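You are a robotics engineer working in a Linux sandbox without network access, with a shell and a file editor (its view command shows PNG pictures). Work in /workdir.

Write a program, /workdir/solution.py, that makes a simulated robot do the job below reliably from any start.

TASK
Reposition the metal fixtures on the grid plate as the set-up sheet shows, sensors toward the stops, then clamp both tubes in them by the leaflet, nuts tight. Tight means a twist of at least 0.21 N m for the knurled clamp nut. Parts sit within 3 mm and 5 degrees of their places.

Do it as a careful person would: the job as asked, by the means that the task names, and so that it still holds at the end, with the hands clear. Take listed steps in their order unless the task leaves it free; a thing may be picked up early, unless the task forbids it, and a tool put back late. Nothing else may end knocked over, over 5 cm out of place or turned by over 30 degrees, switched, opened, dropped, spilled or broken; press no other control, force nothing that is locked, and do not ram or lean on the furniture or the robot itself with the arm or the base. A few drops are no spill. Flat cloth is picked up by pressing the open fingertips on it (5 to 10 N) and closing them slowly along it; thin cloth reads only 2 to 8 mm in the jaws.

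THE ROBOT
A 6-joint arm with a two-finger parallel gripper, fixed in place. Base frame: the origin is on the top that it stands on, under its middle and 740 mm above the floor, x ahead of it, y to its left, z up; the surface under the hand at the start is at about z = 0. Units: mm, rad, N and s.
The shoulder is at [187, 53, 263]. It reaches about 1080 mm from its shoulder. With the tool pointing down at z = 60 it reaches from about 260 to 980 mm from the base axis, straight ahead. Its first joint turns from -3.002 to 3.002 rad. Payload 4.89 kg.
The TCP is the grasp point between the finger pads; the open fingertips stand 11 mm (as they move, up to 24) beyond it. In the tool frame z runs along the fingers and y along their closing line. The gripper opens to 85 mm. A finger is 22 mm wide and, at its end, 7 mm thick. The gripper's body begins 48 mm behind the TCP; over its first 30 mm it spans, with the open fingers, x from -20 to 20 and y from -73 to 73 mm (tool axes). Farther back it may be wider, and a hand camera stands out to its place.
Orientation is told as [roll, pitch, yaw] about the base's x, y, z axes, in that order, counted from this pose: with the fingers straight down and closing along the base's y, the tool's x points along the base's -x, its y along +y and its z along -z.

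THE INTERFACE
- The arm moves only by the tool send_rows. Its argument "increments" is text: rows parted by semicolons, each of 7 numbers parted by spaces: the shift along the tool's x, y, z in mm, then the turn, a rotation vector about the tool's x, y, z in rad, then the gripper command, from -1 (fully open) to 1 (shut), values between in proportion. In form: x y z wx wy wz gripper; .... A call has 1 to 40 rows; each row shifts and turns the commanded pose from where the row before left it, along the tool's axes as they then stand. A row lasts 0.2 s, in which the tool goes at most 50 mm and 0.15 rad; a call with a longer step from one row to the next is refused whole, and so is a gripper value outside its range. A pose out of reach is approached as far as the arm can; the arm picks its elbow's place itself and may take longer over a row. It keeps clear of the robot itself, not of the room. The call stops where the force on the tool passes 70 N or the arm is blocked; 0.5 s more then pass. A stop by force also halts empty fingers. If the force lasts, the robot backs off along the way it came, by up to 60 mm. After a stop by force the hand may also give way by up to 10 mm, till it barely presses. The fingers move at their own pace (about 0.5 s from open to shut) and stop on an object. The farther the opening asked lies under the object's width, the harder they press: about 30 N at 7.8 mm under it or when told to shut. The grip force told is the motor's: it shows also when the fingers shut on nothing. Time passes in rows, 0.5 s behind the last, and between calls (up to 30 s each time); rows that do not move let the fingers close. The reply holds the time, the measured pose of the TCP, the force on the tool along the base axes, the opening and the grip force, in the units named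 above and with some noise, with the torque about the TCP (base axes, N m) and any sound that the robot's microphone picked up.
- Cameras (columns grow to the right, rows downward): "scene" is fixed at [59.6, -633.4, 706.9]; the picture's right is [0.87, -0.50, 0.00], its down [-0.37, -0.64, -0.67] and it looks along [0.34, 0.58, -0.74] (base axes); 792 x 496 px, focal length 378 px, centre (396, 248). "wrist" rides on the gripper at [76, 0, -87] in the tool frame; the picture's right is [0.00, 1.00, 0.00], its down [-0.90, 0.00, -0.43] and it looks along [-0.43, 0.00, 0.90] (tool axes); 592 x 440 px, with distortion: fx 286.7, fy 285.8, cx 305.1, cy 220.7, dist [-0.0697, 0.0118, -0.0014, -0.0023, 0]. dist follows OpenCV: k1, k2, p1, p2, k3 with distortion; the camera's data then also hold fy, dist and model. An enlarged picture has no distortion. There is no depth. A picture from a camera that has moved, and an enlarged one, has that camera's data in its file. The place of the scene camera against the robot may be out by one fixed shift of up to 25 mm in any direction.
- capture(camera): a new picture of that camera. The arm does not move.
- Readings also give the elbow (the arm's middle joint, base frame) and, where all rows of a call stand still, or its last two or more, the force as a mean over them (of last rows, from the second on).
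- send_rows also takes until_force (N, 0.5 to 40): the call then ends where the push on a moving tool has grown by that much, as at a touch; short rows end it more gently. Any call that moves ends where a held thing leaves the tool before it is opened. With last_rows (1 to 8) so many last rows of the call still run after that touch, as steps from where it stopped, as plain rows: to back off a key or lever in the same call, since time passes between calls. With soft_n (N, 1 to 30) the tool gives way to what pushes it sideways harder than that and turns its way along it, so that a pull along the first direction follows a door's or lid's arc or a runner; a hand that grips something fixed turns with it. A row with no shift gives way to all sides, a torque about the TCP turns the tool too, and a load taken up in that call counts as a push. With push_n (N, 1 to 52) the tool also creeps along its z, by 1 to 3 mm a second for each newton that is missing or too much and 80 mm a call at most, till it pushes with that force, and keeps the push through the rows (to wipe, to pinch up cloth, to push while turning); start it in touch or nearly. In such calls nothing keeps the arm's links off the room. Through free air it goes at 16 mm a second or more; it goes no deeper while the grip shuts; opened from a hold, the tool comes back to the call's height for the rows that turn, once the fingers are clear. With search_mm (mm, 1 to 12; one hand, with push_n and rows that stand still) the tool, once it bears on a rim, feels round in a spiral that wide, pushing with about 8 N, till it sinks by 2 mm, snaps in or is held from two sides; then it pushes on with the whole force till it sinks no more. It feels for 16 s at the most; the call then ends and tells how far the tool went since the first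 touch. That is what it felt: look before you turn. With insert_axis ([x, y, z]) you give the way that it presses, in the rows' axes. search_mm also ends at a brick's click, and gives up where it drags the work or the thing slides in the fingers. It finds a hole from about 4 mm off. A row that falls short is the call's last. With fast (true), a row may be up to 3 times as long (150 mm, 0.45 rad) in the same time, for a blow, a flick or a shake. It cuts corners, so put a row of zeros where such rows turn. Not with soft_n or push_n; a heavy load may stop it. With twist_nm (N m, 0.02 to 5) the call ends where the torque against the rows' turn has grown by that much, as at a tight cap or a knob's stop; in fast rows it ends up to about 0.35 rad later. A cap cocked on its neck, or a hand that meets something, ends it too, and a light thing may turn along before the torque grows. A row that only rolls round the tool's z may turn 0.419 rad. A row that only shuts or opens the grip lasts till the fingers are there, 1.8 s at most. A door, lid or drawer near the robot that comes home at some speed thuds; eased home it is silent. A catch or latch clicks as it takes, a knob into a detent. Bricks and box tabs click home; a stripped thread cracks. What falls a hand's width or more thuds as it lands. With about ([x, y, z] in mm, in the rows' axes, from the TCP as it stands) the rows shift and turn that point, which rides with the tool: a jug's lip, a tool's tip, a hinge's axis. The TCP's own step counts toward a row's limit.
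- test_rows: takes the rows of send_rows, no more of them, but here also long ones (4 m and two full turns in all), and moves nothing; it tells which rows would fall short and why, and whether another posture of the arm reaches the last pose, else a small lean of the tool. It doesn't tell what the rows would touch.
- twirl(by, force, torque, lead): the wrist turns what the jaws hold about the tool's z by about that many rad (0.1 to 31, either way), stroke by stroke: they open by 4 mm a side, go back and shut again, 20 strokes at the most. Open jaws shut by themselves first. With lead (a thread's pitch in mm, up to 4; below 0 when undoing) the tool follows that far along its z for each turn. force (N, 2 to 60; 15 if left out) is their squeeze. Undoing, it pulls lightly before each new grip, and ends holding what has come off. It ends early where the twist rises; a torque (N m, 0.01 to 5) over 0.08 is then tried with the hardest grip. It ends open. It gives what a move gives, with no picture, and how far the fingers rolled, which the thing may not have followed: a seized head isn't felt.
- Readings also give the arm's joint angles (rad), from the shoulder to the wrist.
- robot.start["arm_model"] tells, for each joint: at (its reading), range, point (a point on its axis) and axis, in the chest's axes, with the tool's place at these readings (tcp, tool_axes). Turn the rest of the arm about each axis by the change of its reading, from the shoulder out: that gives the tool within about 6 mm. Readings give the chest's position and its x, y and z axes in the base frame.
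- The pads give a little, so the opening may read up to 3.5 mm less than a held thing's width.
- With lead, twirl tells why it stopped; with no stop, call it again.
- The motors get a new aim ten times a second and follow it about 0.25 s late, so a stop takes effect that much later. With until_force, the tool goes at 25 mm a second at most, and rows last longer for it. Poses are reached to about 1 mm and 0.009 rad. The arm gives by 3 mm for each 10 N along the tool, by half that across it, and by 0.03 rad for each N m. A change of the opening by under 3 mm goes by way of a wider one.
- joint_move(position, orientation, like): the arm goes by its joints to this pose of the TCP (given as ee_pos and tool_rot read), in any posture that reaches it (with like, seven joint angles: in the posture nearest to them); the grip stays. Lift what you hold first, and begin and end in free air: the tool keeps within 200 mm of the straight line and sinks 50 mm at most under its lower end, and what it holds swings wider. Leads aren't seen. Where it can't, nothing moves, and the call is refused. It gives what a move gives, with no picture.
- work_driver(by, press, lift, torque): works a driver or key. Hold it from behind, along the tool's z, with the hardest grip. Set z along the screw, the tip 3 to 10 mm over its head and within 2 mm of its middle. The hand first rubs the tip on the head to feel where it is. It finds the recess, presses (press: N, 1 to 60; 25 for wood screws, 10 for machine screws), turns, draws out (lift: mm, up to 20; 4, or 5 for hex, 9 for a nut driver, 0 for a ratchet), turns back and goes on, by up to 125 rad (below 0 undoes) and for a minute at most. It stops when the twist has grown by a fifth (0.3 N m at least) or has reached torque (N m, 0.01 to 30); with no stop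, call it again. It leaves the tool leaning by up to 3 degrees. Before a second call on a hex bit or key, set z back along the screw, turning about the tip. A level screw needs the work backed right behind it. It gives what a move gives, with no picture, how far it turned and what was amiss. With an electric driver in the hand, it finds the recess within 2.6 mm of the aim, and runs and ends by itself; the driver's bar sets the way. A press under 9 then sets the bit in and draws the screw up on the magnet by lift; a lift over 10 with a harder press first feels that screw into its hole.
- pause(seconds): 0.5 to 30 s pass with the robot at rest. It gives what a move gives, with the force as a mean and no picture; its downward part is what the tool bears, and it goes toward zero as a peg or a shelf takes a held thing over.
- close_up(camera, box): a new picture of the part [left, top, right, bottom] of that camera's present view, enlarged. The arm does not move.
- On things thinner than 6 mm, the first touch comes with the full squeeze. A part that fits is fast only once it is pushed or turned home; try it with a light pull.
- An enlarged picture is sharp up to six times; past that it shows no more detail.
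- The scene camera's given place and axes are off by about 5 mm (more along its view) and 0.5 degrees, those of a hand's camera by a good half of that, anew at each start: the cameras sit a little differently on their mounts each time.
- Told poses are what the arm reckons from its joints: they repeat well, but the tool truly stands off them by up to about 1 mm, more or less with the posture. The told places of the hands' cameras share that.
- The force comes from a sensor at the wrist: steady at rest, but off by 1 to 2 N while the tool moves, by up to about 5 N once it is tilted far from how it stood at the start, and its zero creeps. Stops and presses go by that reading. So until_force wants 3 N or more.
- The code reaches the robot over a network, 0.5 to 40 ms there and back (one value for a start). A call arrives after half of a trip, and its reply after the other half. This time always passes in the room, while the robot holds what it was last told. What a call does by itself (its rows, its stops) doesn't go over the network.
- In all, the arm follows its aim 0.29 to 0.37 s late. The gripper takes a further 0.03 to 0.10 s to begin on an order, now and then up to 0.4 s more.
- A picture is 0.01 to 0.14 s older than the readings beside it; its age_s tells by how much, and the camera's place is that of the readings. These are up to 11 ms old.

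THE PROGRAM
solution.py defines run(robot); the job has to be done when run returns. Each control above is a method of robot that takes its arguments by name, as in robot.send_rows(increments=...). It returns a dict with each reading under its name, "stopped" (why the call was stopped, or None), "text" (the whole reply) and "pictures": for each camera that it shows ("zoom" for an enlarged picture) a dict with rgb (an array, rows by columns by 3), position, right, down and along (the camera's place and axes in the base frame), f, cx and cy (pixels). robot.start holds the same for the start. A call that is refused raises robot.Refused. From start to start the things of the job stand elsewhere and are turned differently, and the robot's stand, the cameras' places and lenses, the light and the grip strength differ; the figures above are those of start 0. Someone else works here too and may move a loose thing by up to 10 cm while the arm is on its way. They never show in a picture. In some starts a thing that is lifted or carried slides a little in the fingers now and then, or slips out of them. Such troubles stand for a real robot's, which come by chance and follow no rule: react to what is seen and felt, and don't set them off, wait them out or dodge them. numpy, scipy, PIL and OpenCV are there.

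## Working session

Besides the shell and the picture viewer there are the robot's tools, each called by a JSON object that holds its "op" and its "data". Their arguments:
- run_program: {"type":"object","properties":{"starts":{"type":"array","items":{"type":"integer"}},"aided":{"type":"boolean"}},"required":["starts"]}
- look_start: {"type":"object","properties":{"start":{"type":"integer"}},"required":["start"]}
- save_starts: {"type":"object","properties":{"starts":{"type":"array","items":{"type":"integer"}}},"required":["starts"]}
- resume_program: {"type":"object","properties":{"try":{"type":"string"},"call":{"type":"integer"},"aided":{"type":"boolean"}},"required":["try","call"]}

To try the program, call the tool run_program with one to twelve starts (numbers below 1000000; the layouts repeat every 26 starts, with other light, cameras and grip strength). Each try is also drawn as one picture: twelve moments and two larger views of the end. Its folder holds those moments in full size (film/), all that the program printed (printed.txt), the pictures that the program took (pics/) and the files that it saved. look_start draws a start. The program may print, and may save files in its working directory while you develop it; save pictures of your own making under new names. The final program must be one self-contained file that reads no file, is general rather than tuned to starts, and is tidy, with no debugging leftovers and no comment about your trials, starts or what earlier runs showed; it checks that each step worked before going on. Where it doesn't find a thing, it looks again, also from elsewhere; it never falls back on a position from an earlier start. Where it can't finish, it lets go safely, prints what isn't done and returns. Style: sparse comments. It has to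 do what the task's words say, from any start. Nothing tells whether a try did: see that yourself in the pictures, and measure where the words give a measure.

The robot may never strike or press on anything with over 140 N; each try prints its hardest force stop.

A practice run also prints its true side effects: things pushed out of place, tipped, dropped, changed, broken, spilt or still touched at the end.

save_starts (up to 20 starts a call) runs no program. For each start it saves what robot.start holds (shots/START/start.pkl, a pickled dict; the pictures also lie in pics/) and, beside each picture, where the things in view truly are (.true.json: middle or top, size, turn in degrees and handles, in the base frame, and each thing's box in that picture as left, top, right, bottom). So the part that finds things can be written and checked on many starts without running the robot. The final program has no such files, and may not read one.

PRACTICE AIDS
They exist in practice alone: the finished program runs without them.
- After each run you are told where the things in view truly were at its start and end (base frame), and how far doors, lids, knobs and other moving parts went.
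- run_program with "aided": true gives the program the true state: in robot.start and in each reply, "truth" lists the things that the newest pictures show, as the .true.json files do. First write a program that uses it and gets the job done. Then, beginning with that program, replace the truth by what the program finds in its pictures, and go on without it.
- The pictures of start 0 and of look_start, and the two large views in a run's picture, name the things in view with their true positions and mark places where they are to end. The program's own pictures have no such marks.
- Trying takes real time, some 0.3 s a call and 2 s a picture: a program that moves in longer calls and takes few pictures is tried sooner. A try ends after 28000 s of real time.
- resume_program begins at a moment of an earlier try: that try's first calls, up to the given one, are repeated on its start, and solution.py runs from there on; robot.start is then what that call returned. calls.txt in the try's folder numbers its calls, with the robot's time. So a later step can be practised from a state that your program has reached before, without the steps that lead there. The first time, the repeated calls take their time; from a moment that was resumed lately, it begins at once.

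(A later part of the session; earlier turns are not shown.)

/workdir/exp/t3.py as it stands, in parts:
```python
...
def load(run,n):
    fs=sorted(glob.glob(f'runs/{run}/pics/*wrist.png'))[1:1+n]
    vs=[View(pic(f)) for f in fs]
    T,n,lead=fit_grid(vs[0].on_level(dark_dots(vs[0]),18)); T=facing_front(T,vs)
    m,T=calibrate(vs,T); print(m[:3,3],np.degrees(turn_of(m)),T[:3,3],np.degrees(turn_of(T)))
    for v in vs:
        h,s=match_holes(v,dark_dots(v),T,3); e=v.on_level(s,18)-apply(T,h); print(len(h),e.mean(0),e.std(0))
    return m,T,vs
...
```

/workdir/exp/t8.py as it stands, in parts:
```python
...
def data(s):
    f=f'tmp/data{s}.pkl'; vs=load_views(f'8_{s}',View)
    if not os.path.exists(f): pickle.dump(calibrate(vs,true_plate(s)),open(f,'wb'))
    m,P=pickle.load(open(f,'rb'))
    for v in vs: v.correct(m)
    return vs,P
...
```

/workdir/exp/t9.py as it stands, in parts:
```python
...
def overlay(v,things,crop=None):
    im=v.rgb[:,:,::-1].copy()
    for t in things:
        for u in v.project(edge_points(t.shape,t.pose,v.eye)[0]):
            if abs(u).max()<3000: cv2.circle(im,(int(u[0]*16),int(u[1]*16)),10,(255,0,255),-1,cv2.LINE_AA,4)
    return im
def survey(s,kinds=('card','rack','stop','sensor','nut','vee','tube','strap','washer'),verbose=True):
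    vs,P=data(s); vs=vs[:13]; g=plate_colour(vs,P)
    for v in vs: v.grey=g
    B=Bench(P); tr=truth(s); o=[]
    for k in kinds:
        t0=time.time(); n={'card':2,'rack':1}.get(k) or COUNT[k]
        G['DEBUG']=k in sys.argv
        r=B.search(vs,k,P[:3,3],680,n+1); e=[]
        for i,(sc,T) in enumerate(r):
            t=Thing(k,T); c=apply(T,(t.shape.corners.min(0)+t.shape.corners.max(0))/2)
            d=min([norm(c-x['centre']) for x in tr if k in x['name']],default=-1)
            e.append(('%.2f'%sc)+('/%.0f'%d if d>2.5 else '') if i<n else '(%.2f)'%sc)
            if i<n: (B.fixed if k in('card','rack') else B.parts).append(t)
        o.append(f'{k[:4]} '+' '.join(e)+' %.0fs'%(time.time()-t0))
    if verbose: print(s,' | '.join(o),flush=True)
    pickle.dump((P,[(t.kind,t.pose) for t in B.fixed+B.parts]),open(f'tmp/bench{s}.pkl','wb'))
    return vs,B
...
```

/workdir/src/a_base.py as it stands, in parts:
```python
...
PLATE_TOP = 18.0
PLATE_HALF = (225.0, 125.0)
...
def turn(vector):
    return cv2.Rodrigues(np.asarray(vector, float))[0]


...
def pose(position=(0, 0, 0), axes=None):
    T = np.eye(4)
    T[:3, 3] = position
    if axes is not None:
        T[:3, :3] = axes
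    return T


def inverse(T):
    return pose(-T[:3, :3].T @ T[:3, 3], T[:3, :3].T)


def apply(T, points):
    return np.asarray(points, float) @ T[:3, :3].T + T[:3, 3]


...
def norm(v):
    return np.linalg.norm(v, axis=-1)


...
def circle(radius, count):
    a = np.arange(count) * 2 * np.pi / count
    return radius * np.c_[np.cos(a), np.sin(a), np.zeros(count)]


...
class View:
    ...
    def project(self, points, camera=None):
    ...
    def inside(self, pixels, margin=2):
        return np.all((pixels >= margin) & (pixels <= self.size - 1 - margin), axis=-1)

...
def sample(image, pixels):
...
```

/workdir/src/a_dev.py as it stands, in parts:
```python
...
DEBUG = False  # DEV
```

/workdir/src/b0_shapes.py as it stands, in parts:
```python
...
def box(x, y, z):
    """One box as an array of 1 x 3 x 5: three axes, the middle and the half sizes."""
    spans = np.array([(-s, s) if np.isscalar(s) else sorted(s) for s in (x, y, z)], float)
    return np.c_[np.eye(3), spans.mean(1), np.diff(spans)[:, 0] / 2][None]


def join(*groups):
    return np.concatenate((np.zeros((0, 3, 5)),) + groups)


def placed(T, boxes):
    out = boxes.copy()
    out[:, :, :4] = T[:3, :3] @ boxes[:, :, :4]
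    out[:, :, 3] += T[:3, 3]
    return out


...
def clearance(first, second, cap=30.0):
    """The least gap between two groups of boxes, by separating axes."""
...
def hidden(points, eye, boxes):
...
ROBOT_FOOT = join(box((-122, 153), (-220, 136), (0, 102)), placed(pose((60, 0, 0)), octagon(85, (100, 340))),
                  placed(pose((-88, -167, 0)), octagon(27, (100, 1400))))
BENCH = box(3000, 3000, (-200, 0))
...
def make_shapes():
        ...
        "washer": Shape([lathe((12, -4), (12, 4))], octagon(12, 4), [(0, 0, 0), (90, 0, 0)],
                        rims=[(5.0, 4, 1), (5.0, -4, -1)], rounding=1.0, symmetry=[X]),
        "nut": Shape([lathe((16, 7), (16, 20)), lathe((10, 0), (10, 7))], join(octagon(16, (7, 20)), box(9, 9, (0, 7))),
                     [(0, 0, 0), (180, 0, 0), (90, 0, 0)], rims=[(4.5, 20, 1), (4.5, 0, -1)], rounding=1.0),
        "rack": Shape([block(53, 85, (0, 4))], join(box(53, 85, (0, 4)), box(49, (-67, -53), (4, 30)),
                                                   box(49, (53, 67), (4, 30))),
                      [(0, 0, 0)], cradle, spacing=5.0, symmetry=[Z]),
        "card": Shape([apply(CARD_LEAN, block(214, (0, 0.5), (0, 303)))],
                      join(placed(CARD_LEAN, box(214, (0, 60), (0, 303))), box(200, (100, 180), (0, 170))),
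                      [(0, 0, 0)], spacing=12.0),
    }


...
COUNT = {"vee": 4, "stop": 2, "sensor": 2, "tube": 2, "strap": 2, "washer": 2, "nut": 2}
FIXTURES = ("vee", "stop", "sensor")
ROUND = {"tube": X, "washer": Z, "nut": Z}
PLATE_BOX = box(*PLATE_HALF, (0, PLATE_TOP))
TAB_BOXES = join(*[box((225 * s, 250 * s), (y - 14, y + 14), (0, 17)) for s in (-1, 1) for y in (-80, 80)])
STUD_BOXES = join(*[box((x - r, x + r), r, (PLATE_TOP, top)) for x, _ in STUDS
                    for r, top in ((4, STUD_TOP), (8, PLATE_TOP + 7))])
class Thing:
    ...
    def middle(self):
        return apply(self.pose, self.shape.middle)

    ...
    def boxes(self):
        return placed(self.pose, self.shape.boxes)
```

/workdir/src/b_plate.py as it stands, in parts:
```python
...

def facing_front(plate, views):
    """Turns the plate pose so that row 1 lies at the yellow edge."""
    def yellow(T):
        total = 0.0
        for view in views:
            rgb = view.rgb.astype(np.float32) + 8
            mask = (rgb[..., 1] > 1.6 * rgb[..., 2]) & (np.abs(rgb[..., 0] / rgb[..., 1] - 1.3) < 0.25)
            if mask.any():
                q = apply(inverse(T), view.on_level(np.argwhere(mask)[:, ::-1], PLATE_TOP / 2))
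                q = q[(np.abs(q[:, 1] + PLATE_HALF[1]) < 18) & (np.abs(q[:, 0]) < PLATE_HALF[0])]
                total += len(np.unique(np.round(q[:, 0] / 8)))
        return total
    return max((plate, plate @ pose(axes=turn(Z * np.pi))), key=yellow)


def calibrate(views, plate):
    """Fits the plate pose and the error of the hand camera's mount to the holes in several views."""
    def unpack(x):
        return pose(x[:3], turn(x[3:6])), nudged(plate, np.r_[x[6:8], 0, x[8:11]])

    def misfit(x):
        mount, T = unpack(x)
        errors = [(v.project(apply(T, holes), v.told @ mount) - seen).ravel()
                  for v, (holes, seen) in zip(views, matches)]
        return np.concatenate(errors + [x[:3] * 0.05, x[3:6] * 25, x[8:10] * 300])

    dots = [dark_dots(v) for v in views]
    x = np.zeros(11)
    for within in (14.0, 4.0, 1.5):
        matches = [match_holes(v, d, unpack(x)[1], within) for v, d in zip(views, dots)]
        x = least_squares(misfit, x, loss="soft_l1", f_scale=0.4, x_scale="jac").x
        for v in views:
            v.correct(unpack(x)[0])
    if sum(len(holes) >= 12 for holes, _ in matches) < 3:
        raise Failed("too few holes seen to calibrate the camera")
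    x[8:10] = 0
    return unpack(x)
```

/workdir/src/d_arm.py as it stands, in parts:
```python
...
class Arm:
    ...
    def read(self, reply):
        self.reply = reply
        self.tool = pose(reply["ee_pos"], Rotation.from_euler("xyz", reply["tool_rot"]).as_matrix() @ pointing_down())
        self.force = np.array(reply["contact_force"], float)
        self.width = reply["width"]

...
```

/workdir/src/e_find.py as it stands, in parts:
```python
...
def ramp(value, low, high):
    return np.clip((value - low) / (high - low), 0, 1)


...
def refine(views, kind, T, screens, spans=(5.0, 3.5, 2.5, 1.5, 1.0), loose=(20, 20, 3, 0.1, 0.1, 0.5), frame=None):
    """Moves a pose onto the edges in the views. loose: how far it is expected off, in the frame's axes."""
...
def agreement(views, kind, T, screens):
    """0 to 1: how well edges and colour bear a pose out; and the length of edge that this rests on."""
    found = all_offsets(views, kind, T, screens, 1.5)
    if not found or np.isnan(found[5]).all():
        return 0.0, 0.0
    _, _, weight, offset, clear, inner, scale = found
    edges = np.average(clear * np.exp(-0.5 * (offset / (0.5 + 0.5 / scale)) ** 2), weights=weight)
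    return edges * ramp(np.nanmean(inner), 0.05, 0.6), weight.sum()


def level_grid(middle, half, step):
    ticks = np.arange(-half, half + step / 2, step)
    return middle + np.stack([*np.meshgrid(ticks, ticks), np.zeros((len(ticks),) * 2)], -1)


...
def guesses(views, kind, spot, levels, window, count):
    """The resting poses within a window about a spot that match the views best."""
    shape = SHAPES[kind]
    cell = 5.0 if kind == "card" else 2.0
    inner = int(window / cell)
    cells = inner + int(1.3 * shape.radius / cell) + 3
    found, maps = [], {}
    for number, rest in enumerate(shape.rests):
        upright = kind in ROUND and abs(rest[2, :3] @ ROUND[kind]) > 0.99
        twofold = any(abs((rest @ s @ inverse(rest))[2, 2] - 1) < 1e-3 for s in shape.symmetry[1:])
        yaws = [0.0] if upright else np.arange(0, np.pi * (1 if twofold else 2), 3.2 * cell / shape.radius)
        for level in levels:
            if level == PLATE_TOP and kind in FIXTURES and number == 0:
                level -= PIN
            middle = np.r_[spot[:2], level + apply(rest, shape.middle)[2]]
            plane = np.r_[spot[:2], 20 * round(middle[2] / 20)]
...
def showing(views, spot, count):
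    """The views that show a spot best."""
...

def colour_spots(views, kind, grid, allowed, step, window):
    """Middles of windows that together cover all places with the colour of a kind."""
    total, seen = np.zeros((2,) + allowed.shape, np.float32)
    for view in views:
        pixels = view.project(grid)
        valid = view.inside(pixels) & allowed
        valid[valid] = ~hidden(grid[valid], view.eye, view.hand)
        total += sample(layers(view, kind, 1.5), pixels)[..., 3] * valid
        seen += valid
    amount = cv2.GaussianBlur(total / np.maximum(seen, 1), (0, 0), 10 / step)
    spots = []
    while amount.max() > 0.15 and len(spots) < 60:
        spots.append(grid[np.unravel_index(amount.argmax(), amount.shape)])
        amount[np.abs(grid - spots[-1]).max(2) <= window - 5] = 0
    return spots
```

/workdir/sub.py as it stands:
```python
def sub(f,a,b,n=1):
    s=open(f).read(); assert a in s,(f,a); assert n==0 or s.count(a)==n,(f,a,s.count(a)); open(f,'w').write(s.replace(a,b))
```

View /workdir/tmp/a.png

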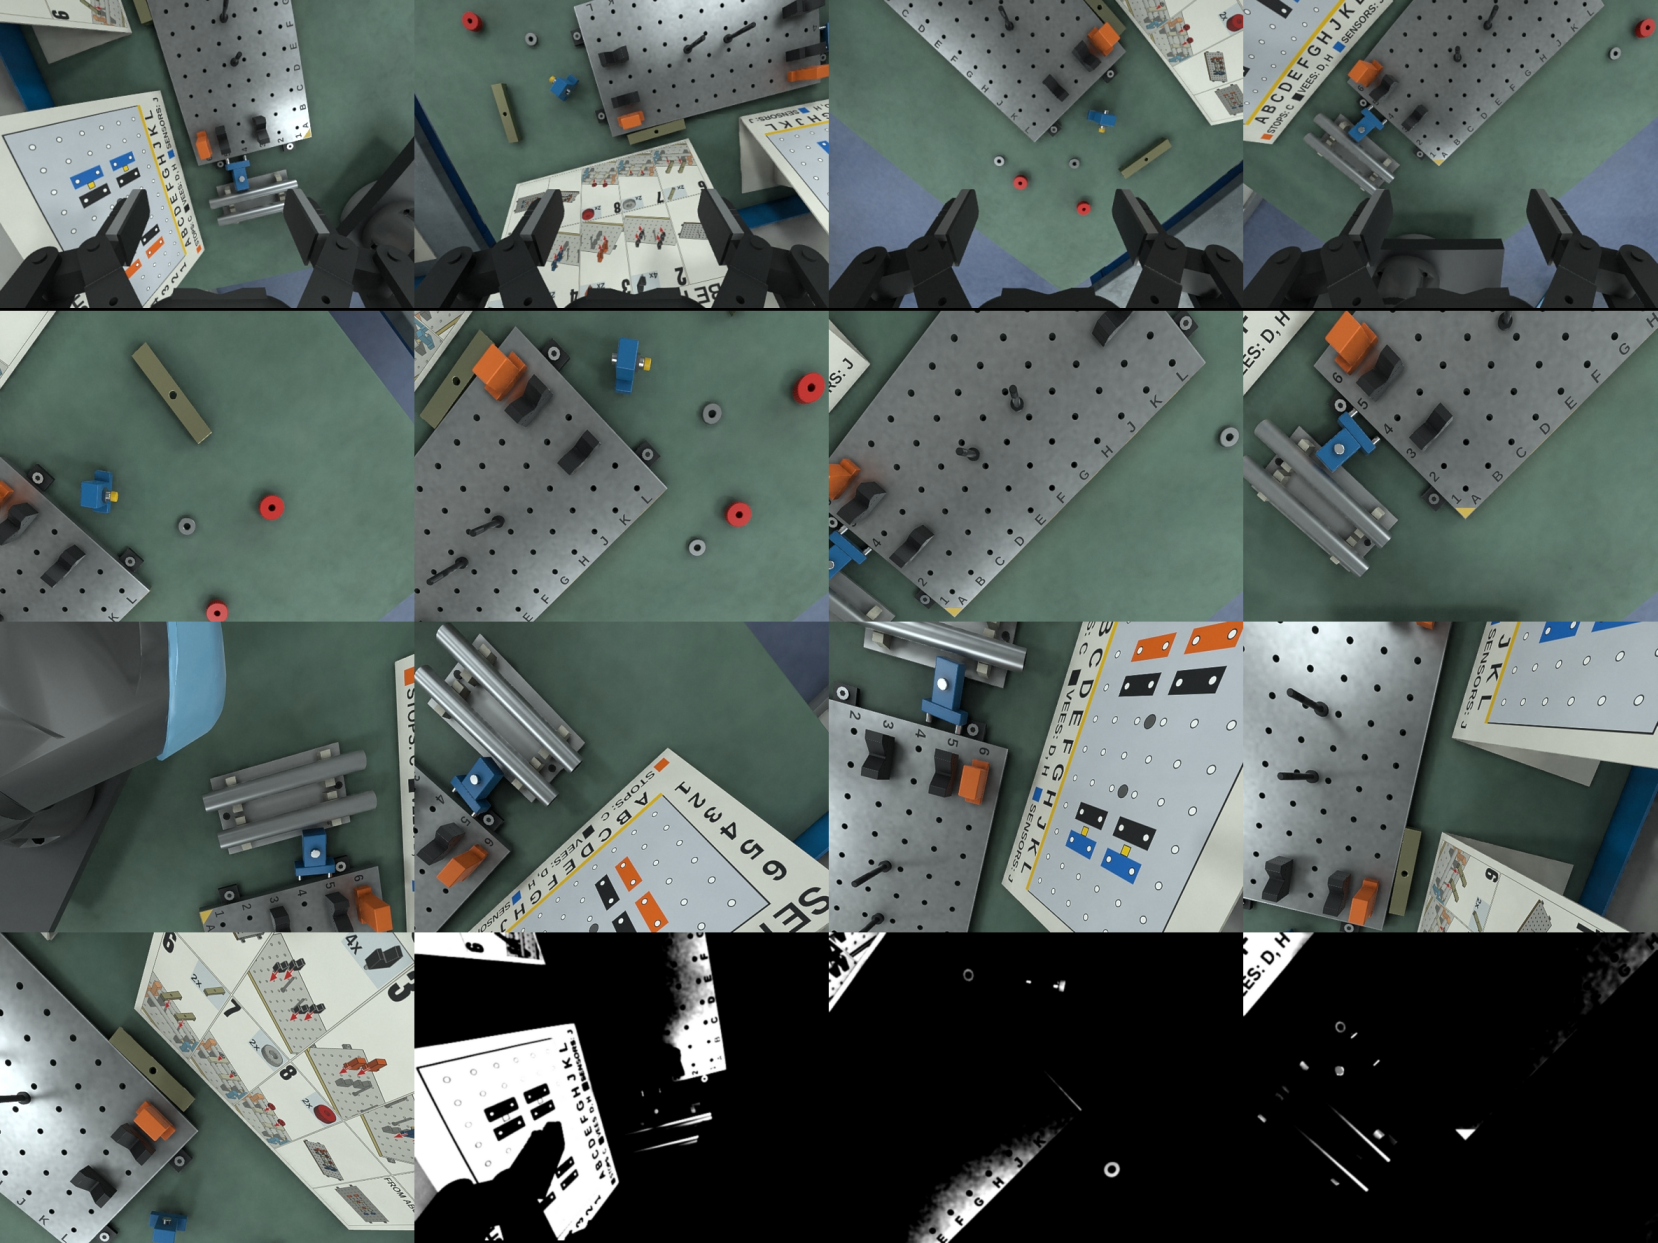

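```bash
cd /workdir && cat > /tmp/e.py <<'E'
from sub import sub
sub('src/b0_shapes.py','box(214, (0, 60), (0, 303))','box(214, (0, 5), (0, 303))')
sub('src/b0_shapes.py','PLATE_BOX = ','WORK_AREA = box((-520, 580), (-400, 300), 500)\nPLATE_BOX = ')
sub('src/e_find.py','''    _, _, weight, offset, clear, inner, scale = found
    edges = np.average(clear * np.exp(-0.5 * (offset / (0.5 + 0.5 / scale)) ** 2), weights=weight)
    return edges * ramp(np.nanmean(inner), 0.05, 0.6), weight.sum()
''','''    _, across, weight, offset, clear, inner, scale = found
    support = clear * np.exp(-0.5 * (offset / (0.5 + 0.5 / scale)) ** 2)
    mean = np.average(support, weights=weight)
    one_sided = norm(np.average((support - mean)[:, None] * across, 0, weight))
    return (mean - one_sided) * ramp(np.nanmean(inner), 0.05, 0.6), weight.sum()
''')
s=open('src/b_plate.py').read()
a=s.index('def facing_front'); b=s.index('def calibrate')
s=s[:a]+'''def facing_front(plate, views):
    """Turns the plate pose so that hole A1 lies at the yellow corner."""
    def yellow(T):
        mark = apply(T, circle(2.5, 8) + (6 - PLATE_HALF[0], 6 - PLATE_HALF[1], PLATE_TOP))
        red, green, blue = np.vstack([sample(v.rgb, p)[v.inside(p)] for v in views for p in [v.project(mark)]]).T + 8.0
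        return np.sum((green > 1.25 * blue) & (np.abs(red / green - 1.25) < 0.25)) + 4 * (inverse(T)[1, 3] < 0)
    return max((plate, plate @ pose(axes=turn(Z * np.pi))), key=yellow)


'''+s[b:]
open('src/b_plate.py','w').write(s)
E
./py /tmp/e.py
cat > src/e_world.py <<'E'
# ---------------------------------------------------------------- what is known about the bench

SURE, LIKELY = 0.55, 0.3


def distinct(found, count):
    """The best of the (agreement, thing) pairs that don't overlap."""
    best = []
    for score, thing in sorted(found, key=lambda item: -item[0]):
        if len(best) < count and all(clearance(thing.boxes, other.boxes) > -3 for _, other in best):
            best.append((score, thing))
    return best


class Bench:
    def __init__(self, plate):
        self.plate = plate
        self.things = []

    def boxes(self, *without):
        things = [t.boxes for t in self.things if t not in without]
        return join(BENCH, ROBOT_FOOT, placed(self.plate, join(PLATE_BOX, TAB_BOXES, STUD_BOXES)), *things)

    def of_kind(self, *kinds):
        return [t for t in self.things if t.kind in kinds]

    def levels(self, kind, spot, window):
        x, y, _ = np.abs(apply(inverse(self.plate), spot))
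        if kind not in COUNT:
            return [0.0]
        levels = [0.0] if x > PLATE_HALF[0] - window or y > PLATE_HALF[1] - window else []
        if kind == "tube" or (x < PLATE_HALF[0] + window and y < PLATE_HALF[1] + window):
            levels.append(PLATE_TOP)
        return levels

    def chances(self, kind, grid):
        """How much the colour of a kind counts at each point of a grid."""
        def under(boxes):
            return hidden(grid.reshape(-1, 3) * (1, 1, 0), Z * 1e6, boxes).reshape(grid.shape[:2])

        cards = [t.boxes for t in self.of_kind("card") if kind != "card"]
        weight = 1.0 * (under(placed(self.plate, WORK_AREA)) & ~under(join(ROBOT_FOOT[:1], *cards)))
        if kind in ("tube", "washer", "rack", "card"):
            steel = under(join(placed(self.plate, PLATE_BOX), *[t.boxes for t in self.of_kind("rack") if kind != "tube"]))
            weight[ndimage.binary_dilation(steel, iterations=2)] *= 0.2
        return weight

    def search(self, views, kind, middle, half, count, without=()):
        """The likeliest things of a kind in a square about the middle, as (agreement, thing)."""
        window, step = (150.0, 10.0) if kind == "card" else (50.0, 4.0)
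        loose = (20, 20, 4, 0.15, 0.15, 0.5) if kind in COUNT else (20, 20, 0.1, 0.001, 0.001, 0.5)
        others = self.boxes(*without)
        solid = self.boxes(*without, *(self.of_kind("rack", "vee") if kind == "tube" else ()))
        grid = level_grid(np.r_[middle[:2], {"card": 130.0}.get(kind, 30.0 if kind in FIXTURES else 12.0)], half, step)
        found = []
        for spot in colour_spots(views, kind, grid, self.chances(kind, grid), step, window):
            chosen = showing(views, spot, 5 if kind == "card" else 3)
            for s0, T in guesses(chosen, kind, spot, self.levels(kind, spot, window), window, 6):
                if clearance(Thing(kind, T).body, solid) > -10:
                    chosen = showing(views, Thing(kind, T).middle * (1, 1, 0.3), 8 if kind == "card" else 4)
                    thing = Thing(kind, refine(chosen, kind, T, others, loose=loose))
                    score, length = agreement(chosen, kind, thing.pose, others)
                    if DEBUG: print(kind, round(s0, 2), round(score, 2), round(length), thing.middle, thing.pose[2, :3], round(clearance(thing.body, solid), 1))  # DEV
                    if clearance(thing.body, solid) > -4:
                        found.append((score * ramp(length / thing.shape.radius, -6, 8), thing))
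            if sum(score > SURE for score, _ in distinct(found, count)) == count:
                break
        return distinct(found, count)


E
cat > /tmp/e.py <<'E'
from sub import sub
sub('src/b0_shapes.py','''        return placed(self.pose, self.shape.boxes)
''','''        return placed(self.pose, self.shape.boxes)

    @property
    def body(self):
        return self.boxes[:-2] if self.kind in FIXTURES else self.boxes
''')
sub('src/e_find.py','def colour_spots(views, kind, grid, allowed, step, window):','def colour_spots(views, kind, grid, weight, step, window):')
sub('src/e_find.py','np.zeros((2,) + allowed.shape, np.float32)','np.zeros((2,) + weight.shape, np.float32)')
sub('src/e_find.py','view.inside(pixels) & allowed','view.inside(pixels) & (weight > 0)')
sub('src/e_find.py','cv2.GaussianBlur(total / np.maximum(seen, 1),','cv2.GaussianBlur(weight * total / np.maximum(seen, 1),')
sub('src/e_find.py','    for number, rest in enumerate(shape.rests):','    for number, rest in enumerate(shape.rests if views else ()):')
sub('exp/t9.py','''r=B.search(vs,k,P[:3,3],680,n+1); e=[]
        for i,(sc,T) in enumerate(r):
            t=Thing(k,T);''','''r=B.search(vs,k,P[:3,3],680,n+('more' in sys.argv)); e=[]
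        for i,(sc,t) in enumerate(r):
            T=t.pose;''')
sub('exp/t9.py',"(B.fixed if k in('card','rack') else B.parts).append(t)","B.things.append(t)")
s=open('exp/t9.py').read().replace('B.fixed+B.parts','B.things'); open('exp/t9.py','w').write(s)
E
./py /tmp/e.py; time ./py exp/t9.py 17 card tube sensor
```

```text
card 0.36 0.38 2907 [580.06 186.84 131.52] [-0. -0.  1.] -2.1
card 0.36 0.4 2883 [634.69 126.26 131.45] [-0. -0.  1.] -2.1
card 0.28 0.16 2555 [736.22 176.35 131.34] [ 0. -0.  1.] -2.9
card 0.35 0.41 1723 [ 910.89 -130.06  131.45] [ 0. -0.  1.] -2.1
card 0.28 0.14 2334 [692.99  72.87 131.33] [-0.  0.  1.] -2.3
card 0.28 0.05 2320 [908.57   8.57 131.35] [ 0. -0.  1.] -2.3
card 0.28 0.11 2477 [743.55  11.07 131.32] [-0.  0.  1.] -2.3
card 0.28 0.21 2462 [792.09 -19.22 131.34] [ 0. -0.  1.] -2.3
card 0.41 0.09 612 [518.23 421.67 131.33] [-0.  0.  1.] -2.3
card 0.4 0.4 2365 [545.44 225.57 131.5 ] [ 0. -0.  1.] -2.1
card 0.39 0.23 708 [523.17 420.   131.34] [ 0. -0.  1.] -2.2
card 0.39 0.18 755 [531.58 436.45 131.32] [-0.  0.  1.] -2.3
card 0.33 0.11 3087 [556.52 208.91 131.33] [0. 0. 1.] -2.3
card 0.33 0.36 2544 [491.68 285.93 131.49] [ 0. -0.  1.] -2.3
card 0.51 0.48 1722 [ 949.83 -168.37  131.48] [ 0. -0.  1.] -2.1
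card 0.37 0.5 1758 [1007.96 -225.32  131.45] [-0. -0.  1.] -2.2
card 0.35 0.14 1529 [ 963.99 -160.06  131.34] [0. 0. 1.] -2.3
card 0.35 0.1 1823 [ 943.69 -184.11  131.3 ] [-0. -0.  1.] -2.4
card 0.49 0.01 2525 [542.72 205.63 131.34] [ 0. -0.  1.] -2.3
card 0.35 0.02 3615 [589.21 147.29 131.33] [ 0. -0.  1.] -2.3
card 0.44 0.02 2009 [ 912.28 -172.23  131.33] [-0.  0.  1.] -2.3
card 0.35 0.01 1884 [ 962.85 -224.12  131.32] [-0. -0.  1.] -2.3
card 0.32 0.01 1734 [ 926.76 -187.17  131.33] [ 0. -0.  1.] -2.3
sensor 0.62 0.63 1542 [403.04  79.17  23.91] [0.93 0.21 0.3 ] -5.3
sensor 0.58 0.65 1516 [403.04  79.21  23.91] [-0.93 -0.21  0.3 ] -5.4
sensor 0.53 0.46 1575 [403.84  79.33  26.  ] [0.96 0.04 0.27] -5.1
sensor 0.45 0.47 1543 [404.59  79.7   28.73] [-0.96  0.06  0.29] -5.5
sensor 0.43 0.64 1515 [403.01  79.21  23.95] [-0.93 -0.21  0.3 ] -5.2
sensor 0.72 0.8 1410 [ 771.48 -342.45   44.91] [0.01 0.   1.  ] 13.8
sensor 0.68 0.76 1410 [ 771.45 -342.46   45.08] [-0. -0.  1.] 13.9
sensor 0.49 0.79 1414 [ 771.65 -342.48   44.9 ] [ 0.01 -0.    1.  ] 13.7
sensor 0.48 0.75 1418 [ 771.34 -342.44   45.1 ] [-0.   -0.01  1.  ] 13.8
sensor 0.58 0.65 1516 [403.03  79.22  23.92] [-0.93 -0.21  0.3 ] -5.4
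sensor 0.54 0.63 1543 [403.07  79.14  23.87] [0.93 0.21 0.3 ] -5.4
sensor 0.41 0.55 1515 [403.08  79.44  24.15] [-0.93 -0.16  0.33] -5.0
sensor 0.4 0.47 1541 [403.3   79.36  20.95] [0.96 0.16 0.23] -4.2
sensor 0.39 0.29 1387 [405.18  79.35  18.27] [-0.02  0.96 -0.29] -5.3
sensor 0.38 0.38 1461 [402.75  79.32  22.86] [-0.9   0.17  0.39] -6.9
tube 0.47 0.51 1734 [313.42 132.98  30.69] [0.   0.11 0.99] 17.5
tube 0.46 0.41 1921 [352.32 102.48  34.09] [-0.03 -0.16  0.99] 18.2
tube 0.38 0.37 1765 [359.43  95.74  28.67] [0.05 0.1  0.99] 11.2
tube 0.38 0.4 1381 [302.62 142.71   7.43] [0.03 0.03 1.  ] -8.2
tube 0.36 0.31 1698 [353.77  99.4   17.53] [-0.08  0.15  0.98] -3.6
tube 0.35 0.3 1585 [363.13 100.03  12.31] [ 0.13 -0.14  0.98] -13.9
tube 0.46 0.42 1726 [312.14 134.28  30.48] [ 0.   -0.01  1.  ] 17.8
tube 0.37 0.45 1433 [302.58 142.72   7.05] [0.01 0.07 1.  ] -7.2
tube 0.36 0.35 1697 [336.42 157.49  30.15] [ 0.02 -0.14  0.99] 14.9
tube 0.33 0.36 1785 [374.68 118.25  35.36] [-0.06 -0.05  1.  ] 16.2
tube 0.33 0.26 1286 [326.18 166.25   6.75] [0.06 0.03 1.  ] -11.9
tube 0.32 0.34 1666 [309.63 136.17  23.47] [-0.09  0.03  1.  ] 2.2
tube 0.37 0.2 1600 [815.5   -4.49   5.52] [ 0.03 -0.02  1.  ] -10.0
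tube 0.31 0.2 1596 [812.42  -1.97  32.86] [0.07 0.02 1.  ] 12.9
tube 0.28 0.17 1696 [779.54 -41.33   5.03] [0.03 0.01 1.  ] -10.9
tube 0.46 0.65 1841 [354.15 100.9   30.6 ] [ 0.01 -0.09  1.  ] 17.2
tube 0.38 0.37 1765 [359.43  95.74  28.67] [0.05 0.1  0.99] 11.2
tube 0.34 0.44 1518 [346.34  72.82   7.06] [ 0.   -0.14  0.99] -6.3
tube 0.33 0.33 1691 [363.41 102.25  13.96] [ 0.03 -0.03  1.  ] -1.9
tube 0.33 0.28 1397 [283.84 116.71  16.1 ] [-0.11 -0.24  0.96] -8.6
tube 0.33 0.48 1708 [299.07 118.22  30.36] [0.01 0.14 0.99] 16.6
tube 0.46 0.51 1734 [313.42 132.98  30.69] [0.   0.11 0.99] 17.5
tube 0.37 0.34 677 [290.97 131.01   1.64] [ 0.   -0.01  1.  ] -11.3
tube 0.37 0.34 1246 [309.56 149.61   5.42] [0.05 0.01 1.  ] -12.6
tube 0.33 0.37 1668 [287.87 106.76  31.98] [ 0.04 -0.19  0.98] 15.2
tube 0.32 0.27 1691 [307.57 137.91  22.74] [-0.1   0.01  1.  ] 0.4
tube 0.31 0.36 1599 [307.21 138.61  18.15] [0.15 0.1  0.98] -9.6
tube 0.45 0.65 1841 [354.15 100.9   30.6 ] [ 0.01 -0.09  1.  ] 17.2
tube 0.38 0.37 1775 [359.6   95.59  28.88] [ 0.04 -0.04  1.  ] 12.1
tube 0.35 0.41 1025 [362.88  91.46   2.89] [-0.09  0.06  0.99] -18.6
tube 0.34 0.36 1672 [341.25 161.8   29.38] [0.04 0.2  0.98] 12.1
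tube 0.32 0.26 1746 [365.76 100.93  14.6 ] [0.01 0.13 0.99] 0.3
tube 0.31 0.29 1748 [394.13 138.18  31.23] [ 0.01 -0.03  1.  ] 5.6
tube 0.39 0.52 1028 [ 825.44 -137.38   21.85] [0.2  0.11 0.97] -21.6
tube 0.33 0.43 1128 [ 808.53 -120.81   25.73] [ 0.24 -0.08  0.97] -20.7
tube 0.34 0.38 1137 [ 804.72 -117.01   34.62] [0.16 0.08 0.98] -14.1
tube 0.31 0.29 1119 [269.2  109.44   2.65] [-0.01  0.15  0.99] -11.8
tube 0.31 0.44 1639 [284.18 103.22  30.34] [ 0.01 -0.02  1.  ] 17.1
tube 0.29 0.36 1276 [329.72  56.18   5.44] [0.02 0.09 1.  ] -9.7
tube 0.29 0.44 1730 [334.76  81.45  29.95] [ 0.01 -0.01  1.  ] 16.9
tube 0.27 0.21 1348 [332.08  60.58   9.37] [ 0.01 -0.04  1.  ] -4.4
tube 0.26 0.26 1528 [277.57 104.86  21.84] [-0.14  0.03  0.99] -4.2
tube 0.32 0.19 1660 [815.41  -4.19   7.52] [-0.02  0.09  1.  ] -6.9
tube 0.3 0.25 1431 [782.8  -95.63  36.94] [0.16 0.06 0.99] -13.1
tube 0.27 0.18 1587 [810.99  -0.61  26.74] [ 0.04 -0.02  1.  ] 10.2
tube 0.33 0.2 1303 [709.13  77.84  30.51] [0.07 0.02 1.  ] -8.0
tube 0.27 0.14 1197 [743.48  99.14  26.81] [0.   0.03 1.  ] 10.3
tube 0.26 0.23 1406 [684.22  56.06  27.03] [ 0.08 -0.06  1.  ] -8.3
tube 0.29 0.21 1309 [709.17  77.83  30.13] [ 0.06 -0.05  1.  ] -7.9
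tube 0.34 0.31 1417 [318.06 158.2    8.03] [0.03 0.05 1.  ] -7.5
tube 0.33 0.37 1508 [418.11 255.23  29.19] [0.02 0.05 1.  ] -1.4
tube 0.28 0.29 1477 [348.66 188.86   9.26] [ 0.03 -0.01  1.  ] -6.2
tube 0.27 0.36 1672 [341.25 161.8   29.38] [0.04 0.2  0.98] 12.1
tube 0.34 0.31 1314 [ 696.98 -316.57   19.14] [-0.01 -0.06  1.  ] -12.9
tube 0.29 0.19 1720 [ 680.1  -333.77   20.02] [-0.    0.01  1.  ] -10.5
tube 0.26 0.24 1656 [391.16  -9.08  27.06] [0.03 0.04 1.  ] -6.9
tube 0.46 0.65 1841 [354.15 100.9   30.6 ] [ 0.01 -0.09  1.  ] 17.2
tube 0.37 0.33 1780 [360.74  94.68  27.91] [ 0.05 -0.09  0.99] 9.6
tube 0.35 0.43 1648 [364.08  90.49   7.29] [-0.   -0.07  1.  ] -5.5
tube 0.34 0.31 1613 [367.39 100.52   7.86] [0.06 0.   1.  ] -10.1
tube 0.32 0.37 1717 [374.67 123.8   33.99] [-0.03  0.15  0.99] 17.5
tube 0.31 0.32 1760 [383.77 126.12  31.1 ] [0.04 0.01 1.  ] 14.7
tube 0.4 0.32 1378 [434.87  31.37  18.74] [0.01 0.02 1.  ] -13.0
tube 0.32 0.22 1513 [463.01  59.87  20.3 ] [0.01 0.01 1.  ] -10.7
tube 0.31 0.18 1537 [481.74 101.21  32.18] [ 0.02 -0.01  1.  ] -6.2
tube 0.36 0.31 1542 [ 740.19 -273.41   20.11] [0.   0.07 1.  ] -10.7
tube 0.32 0.24 1594 [ 780.35 -232.85   24.07] [-0.04  0.01  1.  ] -7.9
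tube 0.48 0.51 1734 [313.42 132.98  30.69] [0.   0.11 0.99] 17.5
tube 0.38 0.43 1499 [302.65 142.74   8.68] [ 0.02 -0.02  1.  ] -6.1
tube 0.35 0.35 1655 [336.76 157.68  29.38] [ 0.02 -0.19  0.98] 13.9
tube 0.34 0.35 1147 [279.99 120.17   8.87] [-0.09 -0.01  1.  ] -12.9
tube 0.32 0.32 1627 [286.8  106.45  30.36] [-0.01  0.21  0.98] 15.8
tube 0.3 0.3 1177 [269.08 109.27   3.56] [-0.02 -0.01  1.  ] -11.0
tube 0.29 0.37 1635 [261.66  80.65  30.07] [ 0.01 -0.07  1.  ] 16.7
tube 0.26 0.22 919 [245.53  85.9    2.73] [-0.02  0.1   0.99] -11.8
tube 0.26 0.25 1496 [272.78 105.    16.83] [-0.14  0.04  0.99] -9.8
tube 0.31 0.19 1625 [815.45  -4.49   5.65] [ 0.02 -0.02  1.  ] -9.2
tube 0.26 0.17 1686 [779.57 -41.3    4.92] [ 0.03 -0.    1.  ] -11.1
tube 0.46 0.44 1090 [ 814.44 -126.52   21.05] [ 0.18 -0.07  0.98] -19.2
tube 0.43 0.5 1017 [ 840.4  -152.11   22.28] [0.15 0.18 0.97] -19.8
tube 0.47 0.57 982 [ 571.69 -317.62   14.63] [0.04 0.08 1.  ] -20.0
tube 0.45 0.25 1867 [ 522.82 -266.53   25.  ] [ 0.   -0.27  0.96] -6.4
tube 0.47 0.56 1068 [ 464.52 -210.55   15.16] [-0.02 -0.01  1.  ] -17.2
tube 0.46 0.25 1645 [ 495.6  -239.24   25.6 ] [ 0.02 -0.1   0.99] -7.6
tube 0.38 0.67 1077 [ 405.34 -151.24   15.75] [ 0.01 -0.11  0.99] -15.2
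tube 0.36 0.41 1297 [ 438.08 -183.53   16.77] [-0.01  0.01  1.  ] -14.8
tube 0.38 0.36 1227 [ 713.28 -130.67   16.19] [0.   0.15 0.99] -15.1
tube 0.38 0.33 1313 [ 687.91 -105.27   16.32] [0.01 0.06 1.  ] -15.1
tube 0.36 0.33 1383 [608.83 -26.48  16.55] [0.   0.01 1.  ] -14.1
tube 0.33 0.26 1267 [651.1  -68.34  15.94] [-0.  0.  1.] -14.9
tube 0.3 0.32 1347 [601.61 -19.09  16.27] [0.   0.07 1.  ] -14.7
tube 0.36 0.29 1207 [554.78  27.41  17.24] [0.01 0.06 1.  ] -14.9
tube 0.33 0.26 1152 [576.2    6.45  19.21] [ 0.06 -0.09  0.99] -17.5
tube 0.33 0.64 882 [ 578.68 -324.81   13.58] [0.   0.13 0.99] -17.8
tube 0.3 0.19 1722 [ 680.02 -333.83   20.09] [ 0.   -0.03  1.  ] -10.6
tube 0.36 0.51 1105 [ 380.76 -126.73   15.71] [ 0.01 -0.12  0.99] -15.3
tube 0.3 0.27 1324 [ 355.86 -101.38   17.14] [ 0.02 -0.16  0.99] -16.2
tube 0.42 0.25 1645 [ 495.6  -239.24   25.6 ] [ 0.02 -0.1   0.99] -7.6
tube 0.43 0.79 997 [ 437.69 -183.35   16.21] [-0.01 -0.04  1.  ] -15.2
tube 0.34 0.64 882 [ 578.68 -324.81   13.58] [0.   0.13 0.99] -17.8
tube 0.38 0.52 1095 [ 385.97 -131.92   15.39] [ 0.01 -0.13  0.99] -15.5
tube 0.36 0.41 1288 [ 736.02 -153.31   15.65] [-0.    0.02  1.  ] -14.8
tube 0.36 0.37 1214 [ 713.32 -130.69   15.95] [ 0.   -0.05  1.  ] -15.1
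tube 0.35 0.29 1303 [ 725.76 -287.73   19.13] [-0.   -0.05  1.  ] -11.7
tube 0.45 0.24 1903 [ 550.32 -294.08   24.28] [ 0.01 -0.43  0.9 ] -8.3
tube 0.44 0.24 1863 [ 522.55 -266.22   25.08] [0.03 0.21 0.98] -8.8
tube 0.34 0.3 1347 [430.48  26.87  18.11] [ 0.02 -0.28  0.96] -15.6
tube 0.33 0.33 1219 [413.28   9.87  16.71] [0.01 0.01 1.  ] -14.8
tube 0.43 0.56 1068 [ 464.52 -210.55   15.16] [-0.02 -0.01  1.  ] -17.2
tube 0.4 0.71 1059 [ 408.86 -154.95   15.11] [-0.   -0.16  0.99] -15.8
tube 0.37 0.16 1726 [608.88 -26.03  23.24] [0.09 0.14 0.99] -16.4
tube 0.35 0.15 1425 [574.05  10.19  30.37] [-0.    0.04  1.  ] -6.0
tube 0.38 0.29 1258 [ 696.44 -113.7    15.8 ] [0.01 0.03 1.  ] -15.1
tube 0.37 0.32 1394 [666.62 -83.87  18.12] [ 0.01 -0.21  0.98] -13.8
tube 0.39 0.79 997 [ 437.69 -183.35   16.21] [-0.01 -0.04  1.  ] -15.2
tube 0.39 0.71 1059 [ 408.86 -154.95   15.11] [-0.   -0.16  0.99] -15.8
tube 0.4 0.24 1911 [ 550.52 -294.06   25.51] [-0.01 -0.42  0.91] -6.9
tube 0.37 0.24 1871 [ 527.35 -271.08   24.92] [-0.02 -0.39  0.92] -8.6
tube 0.4 0.31 1316 [ 697.03 -316.53   19.21] [-0.01 -0.06  1.  ] -12.8
tube 0.39 0.31 1562 [ 736.23 -277.39   20.2 ] [0.   0.07 1.  ] -10.7
tube 0.28 0.55 863 [ 915.24 -228.71   13.38] [0.03 0.02 1.  ] -17.6
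tube 0.28 0.37 1016 [ 930.71 -247.99   19.13] [ 0.05 -0.07  1.  ] -13.3
17 card 0.46 0.40 3s | rack 0.56 2s | stop 0.59 0.55 4s | sens 0.80 10s | nut 0.94 0.93 1s | vee 0.81 0.76 0.76 0.76 5s | tube 0.65 0.51 32s | stra 0.92 0.77 3s | wash 0.81 0.74 3s
real	1m5.183s
user	1m6.090s
sys	0m1.190s
```

```bash
cd /workdir && cat > exp/t10.py <<'E'
from exp.t9 import *
import sys
s=int(sys.argv[1])
vs,P=data(s); vs=vs[:13]
P,L=pickle.load(open(f'tmp/bench{s}.pkl','rb')); th=[Thing(*l) for l in L]
cv2.imwrite('tmp/a.png',grid([overlay(vs[int(i)],th) for i in sys.argv[2:]],3))
E
./py exp/t10.py 17 0 1 3 9 10 11
```

```text
(no output)
```

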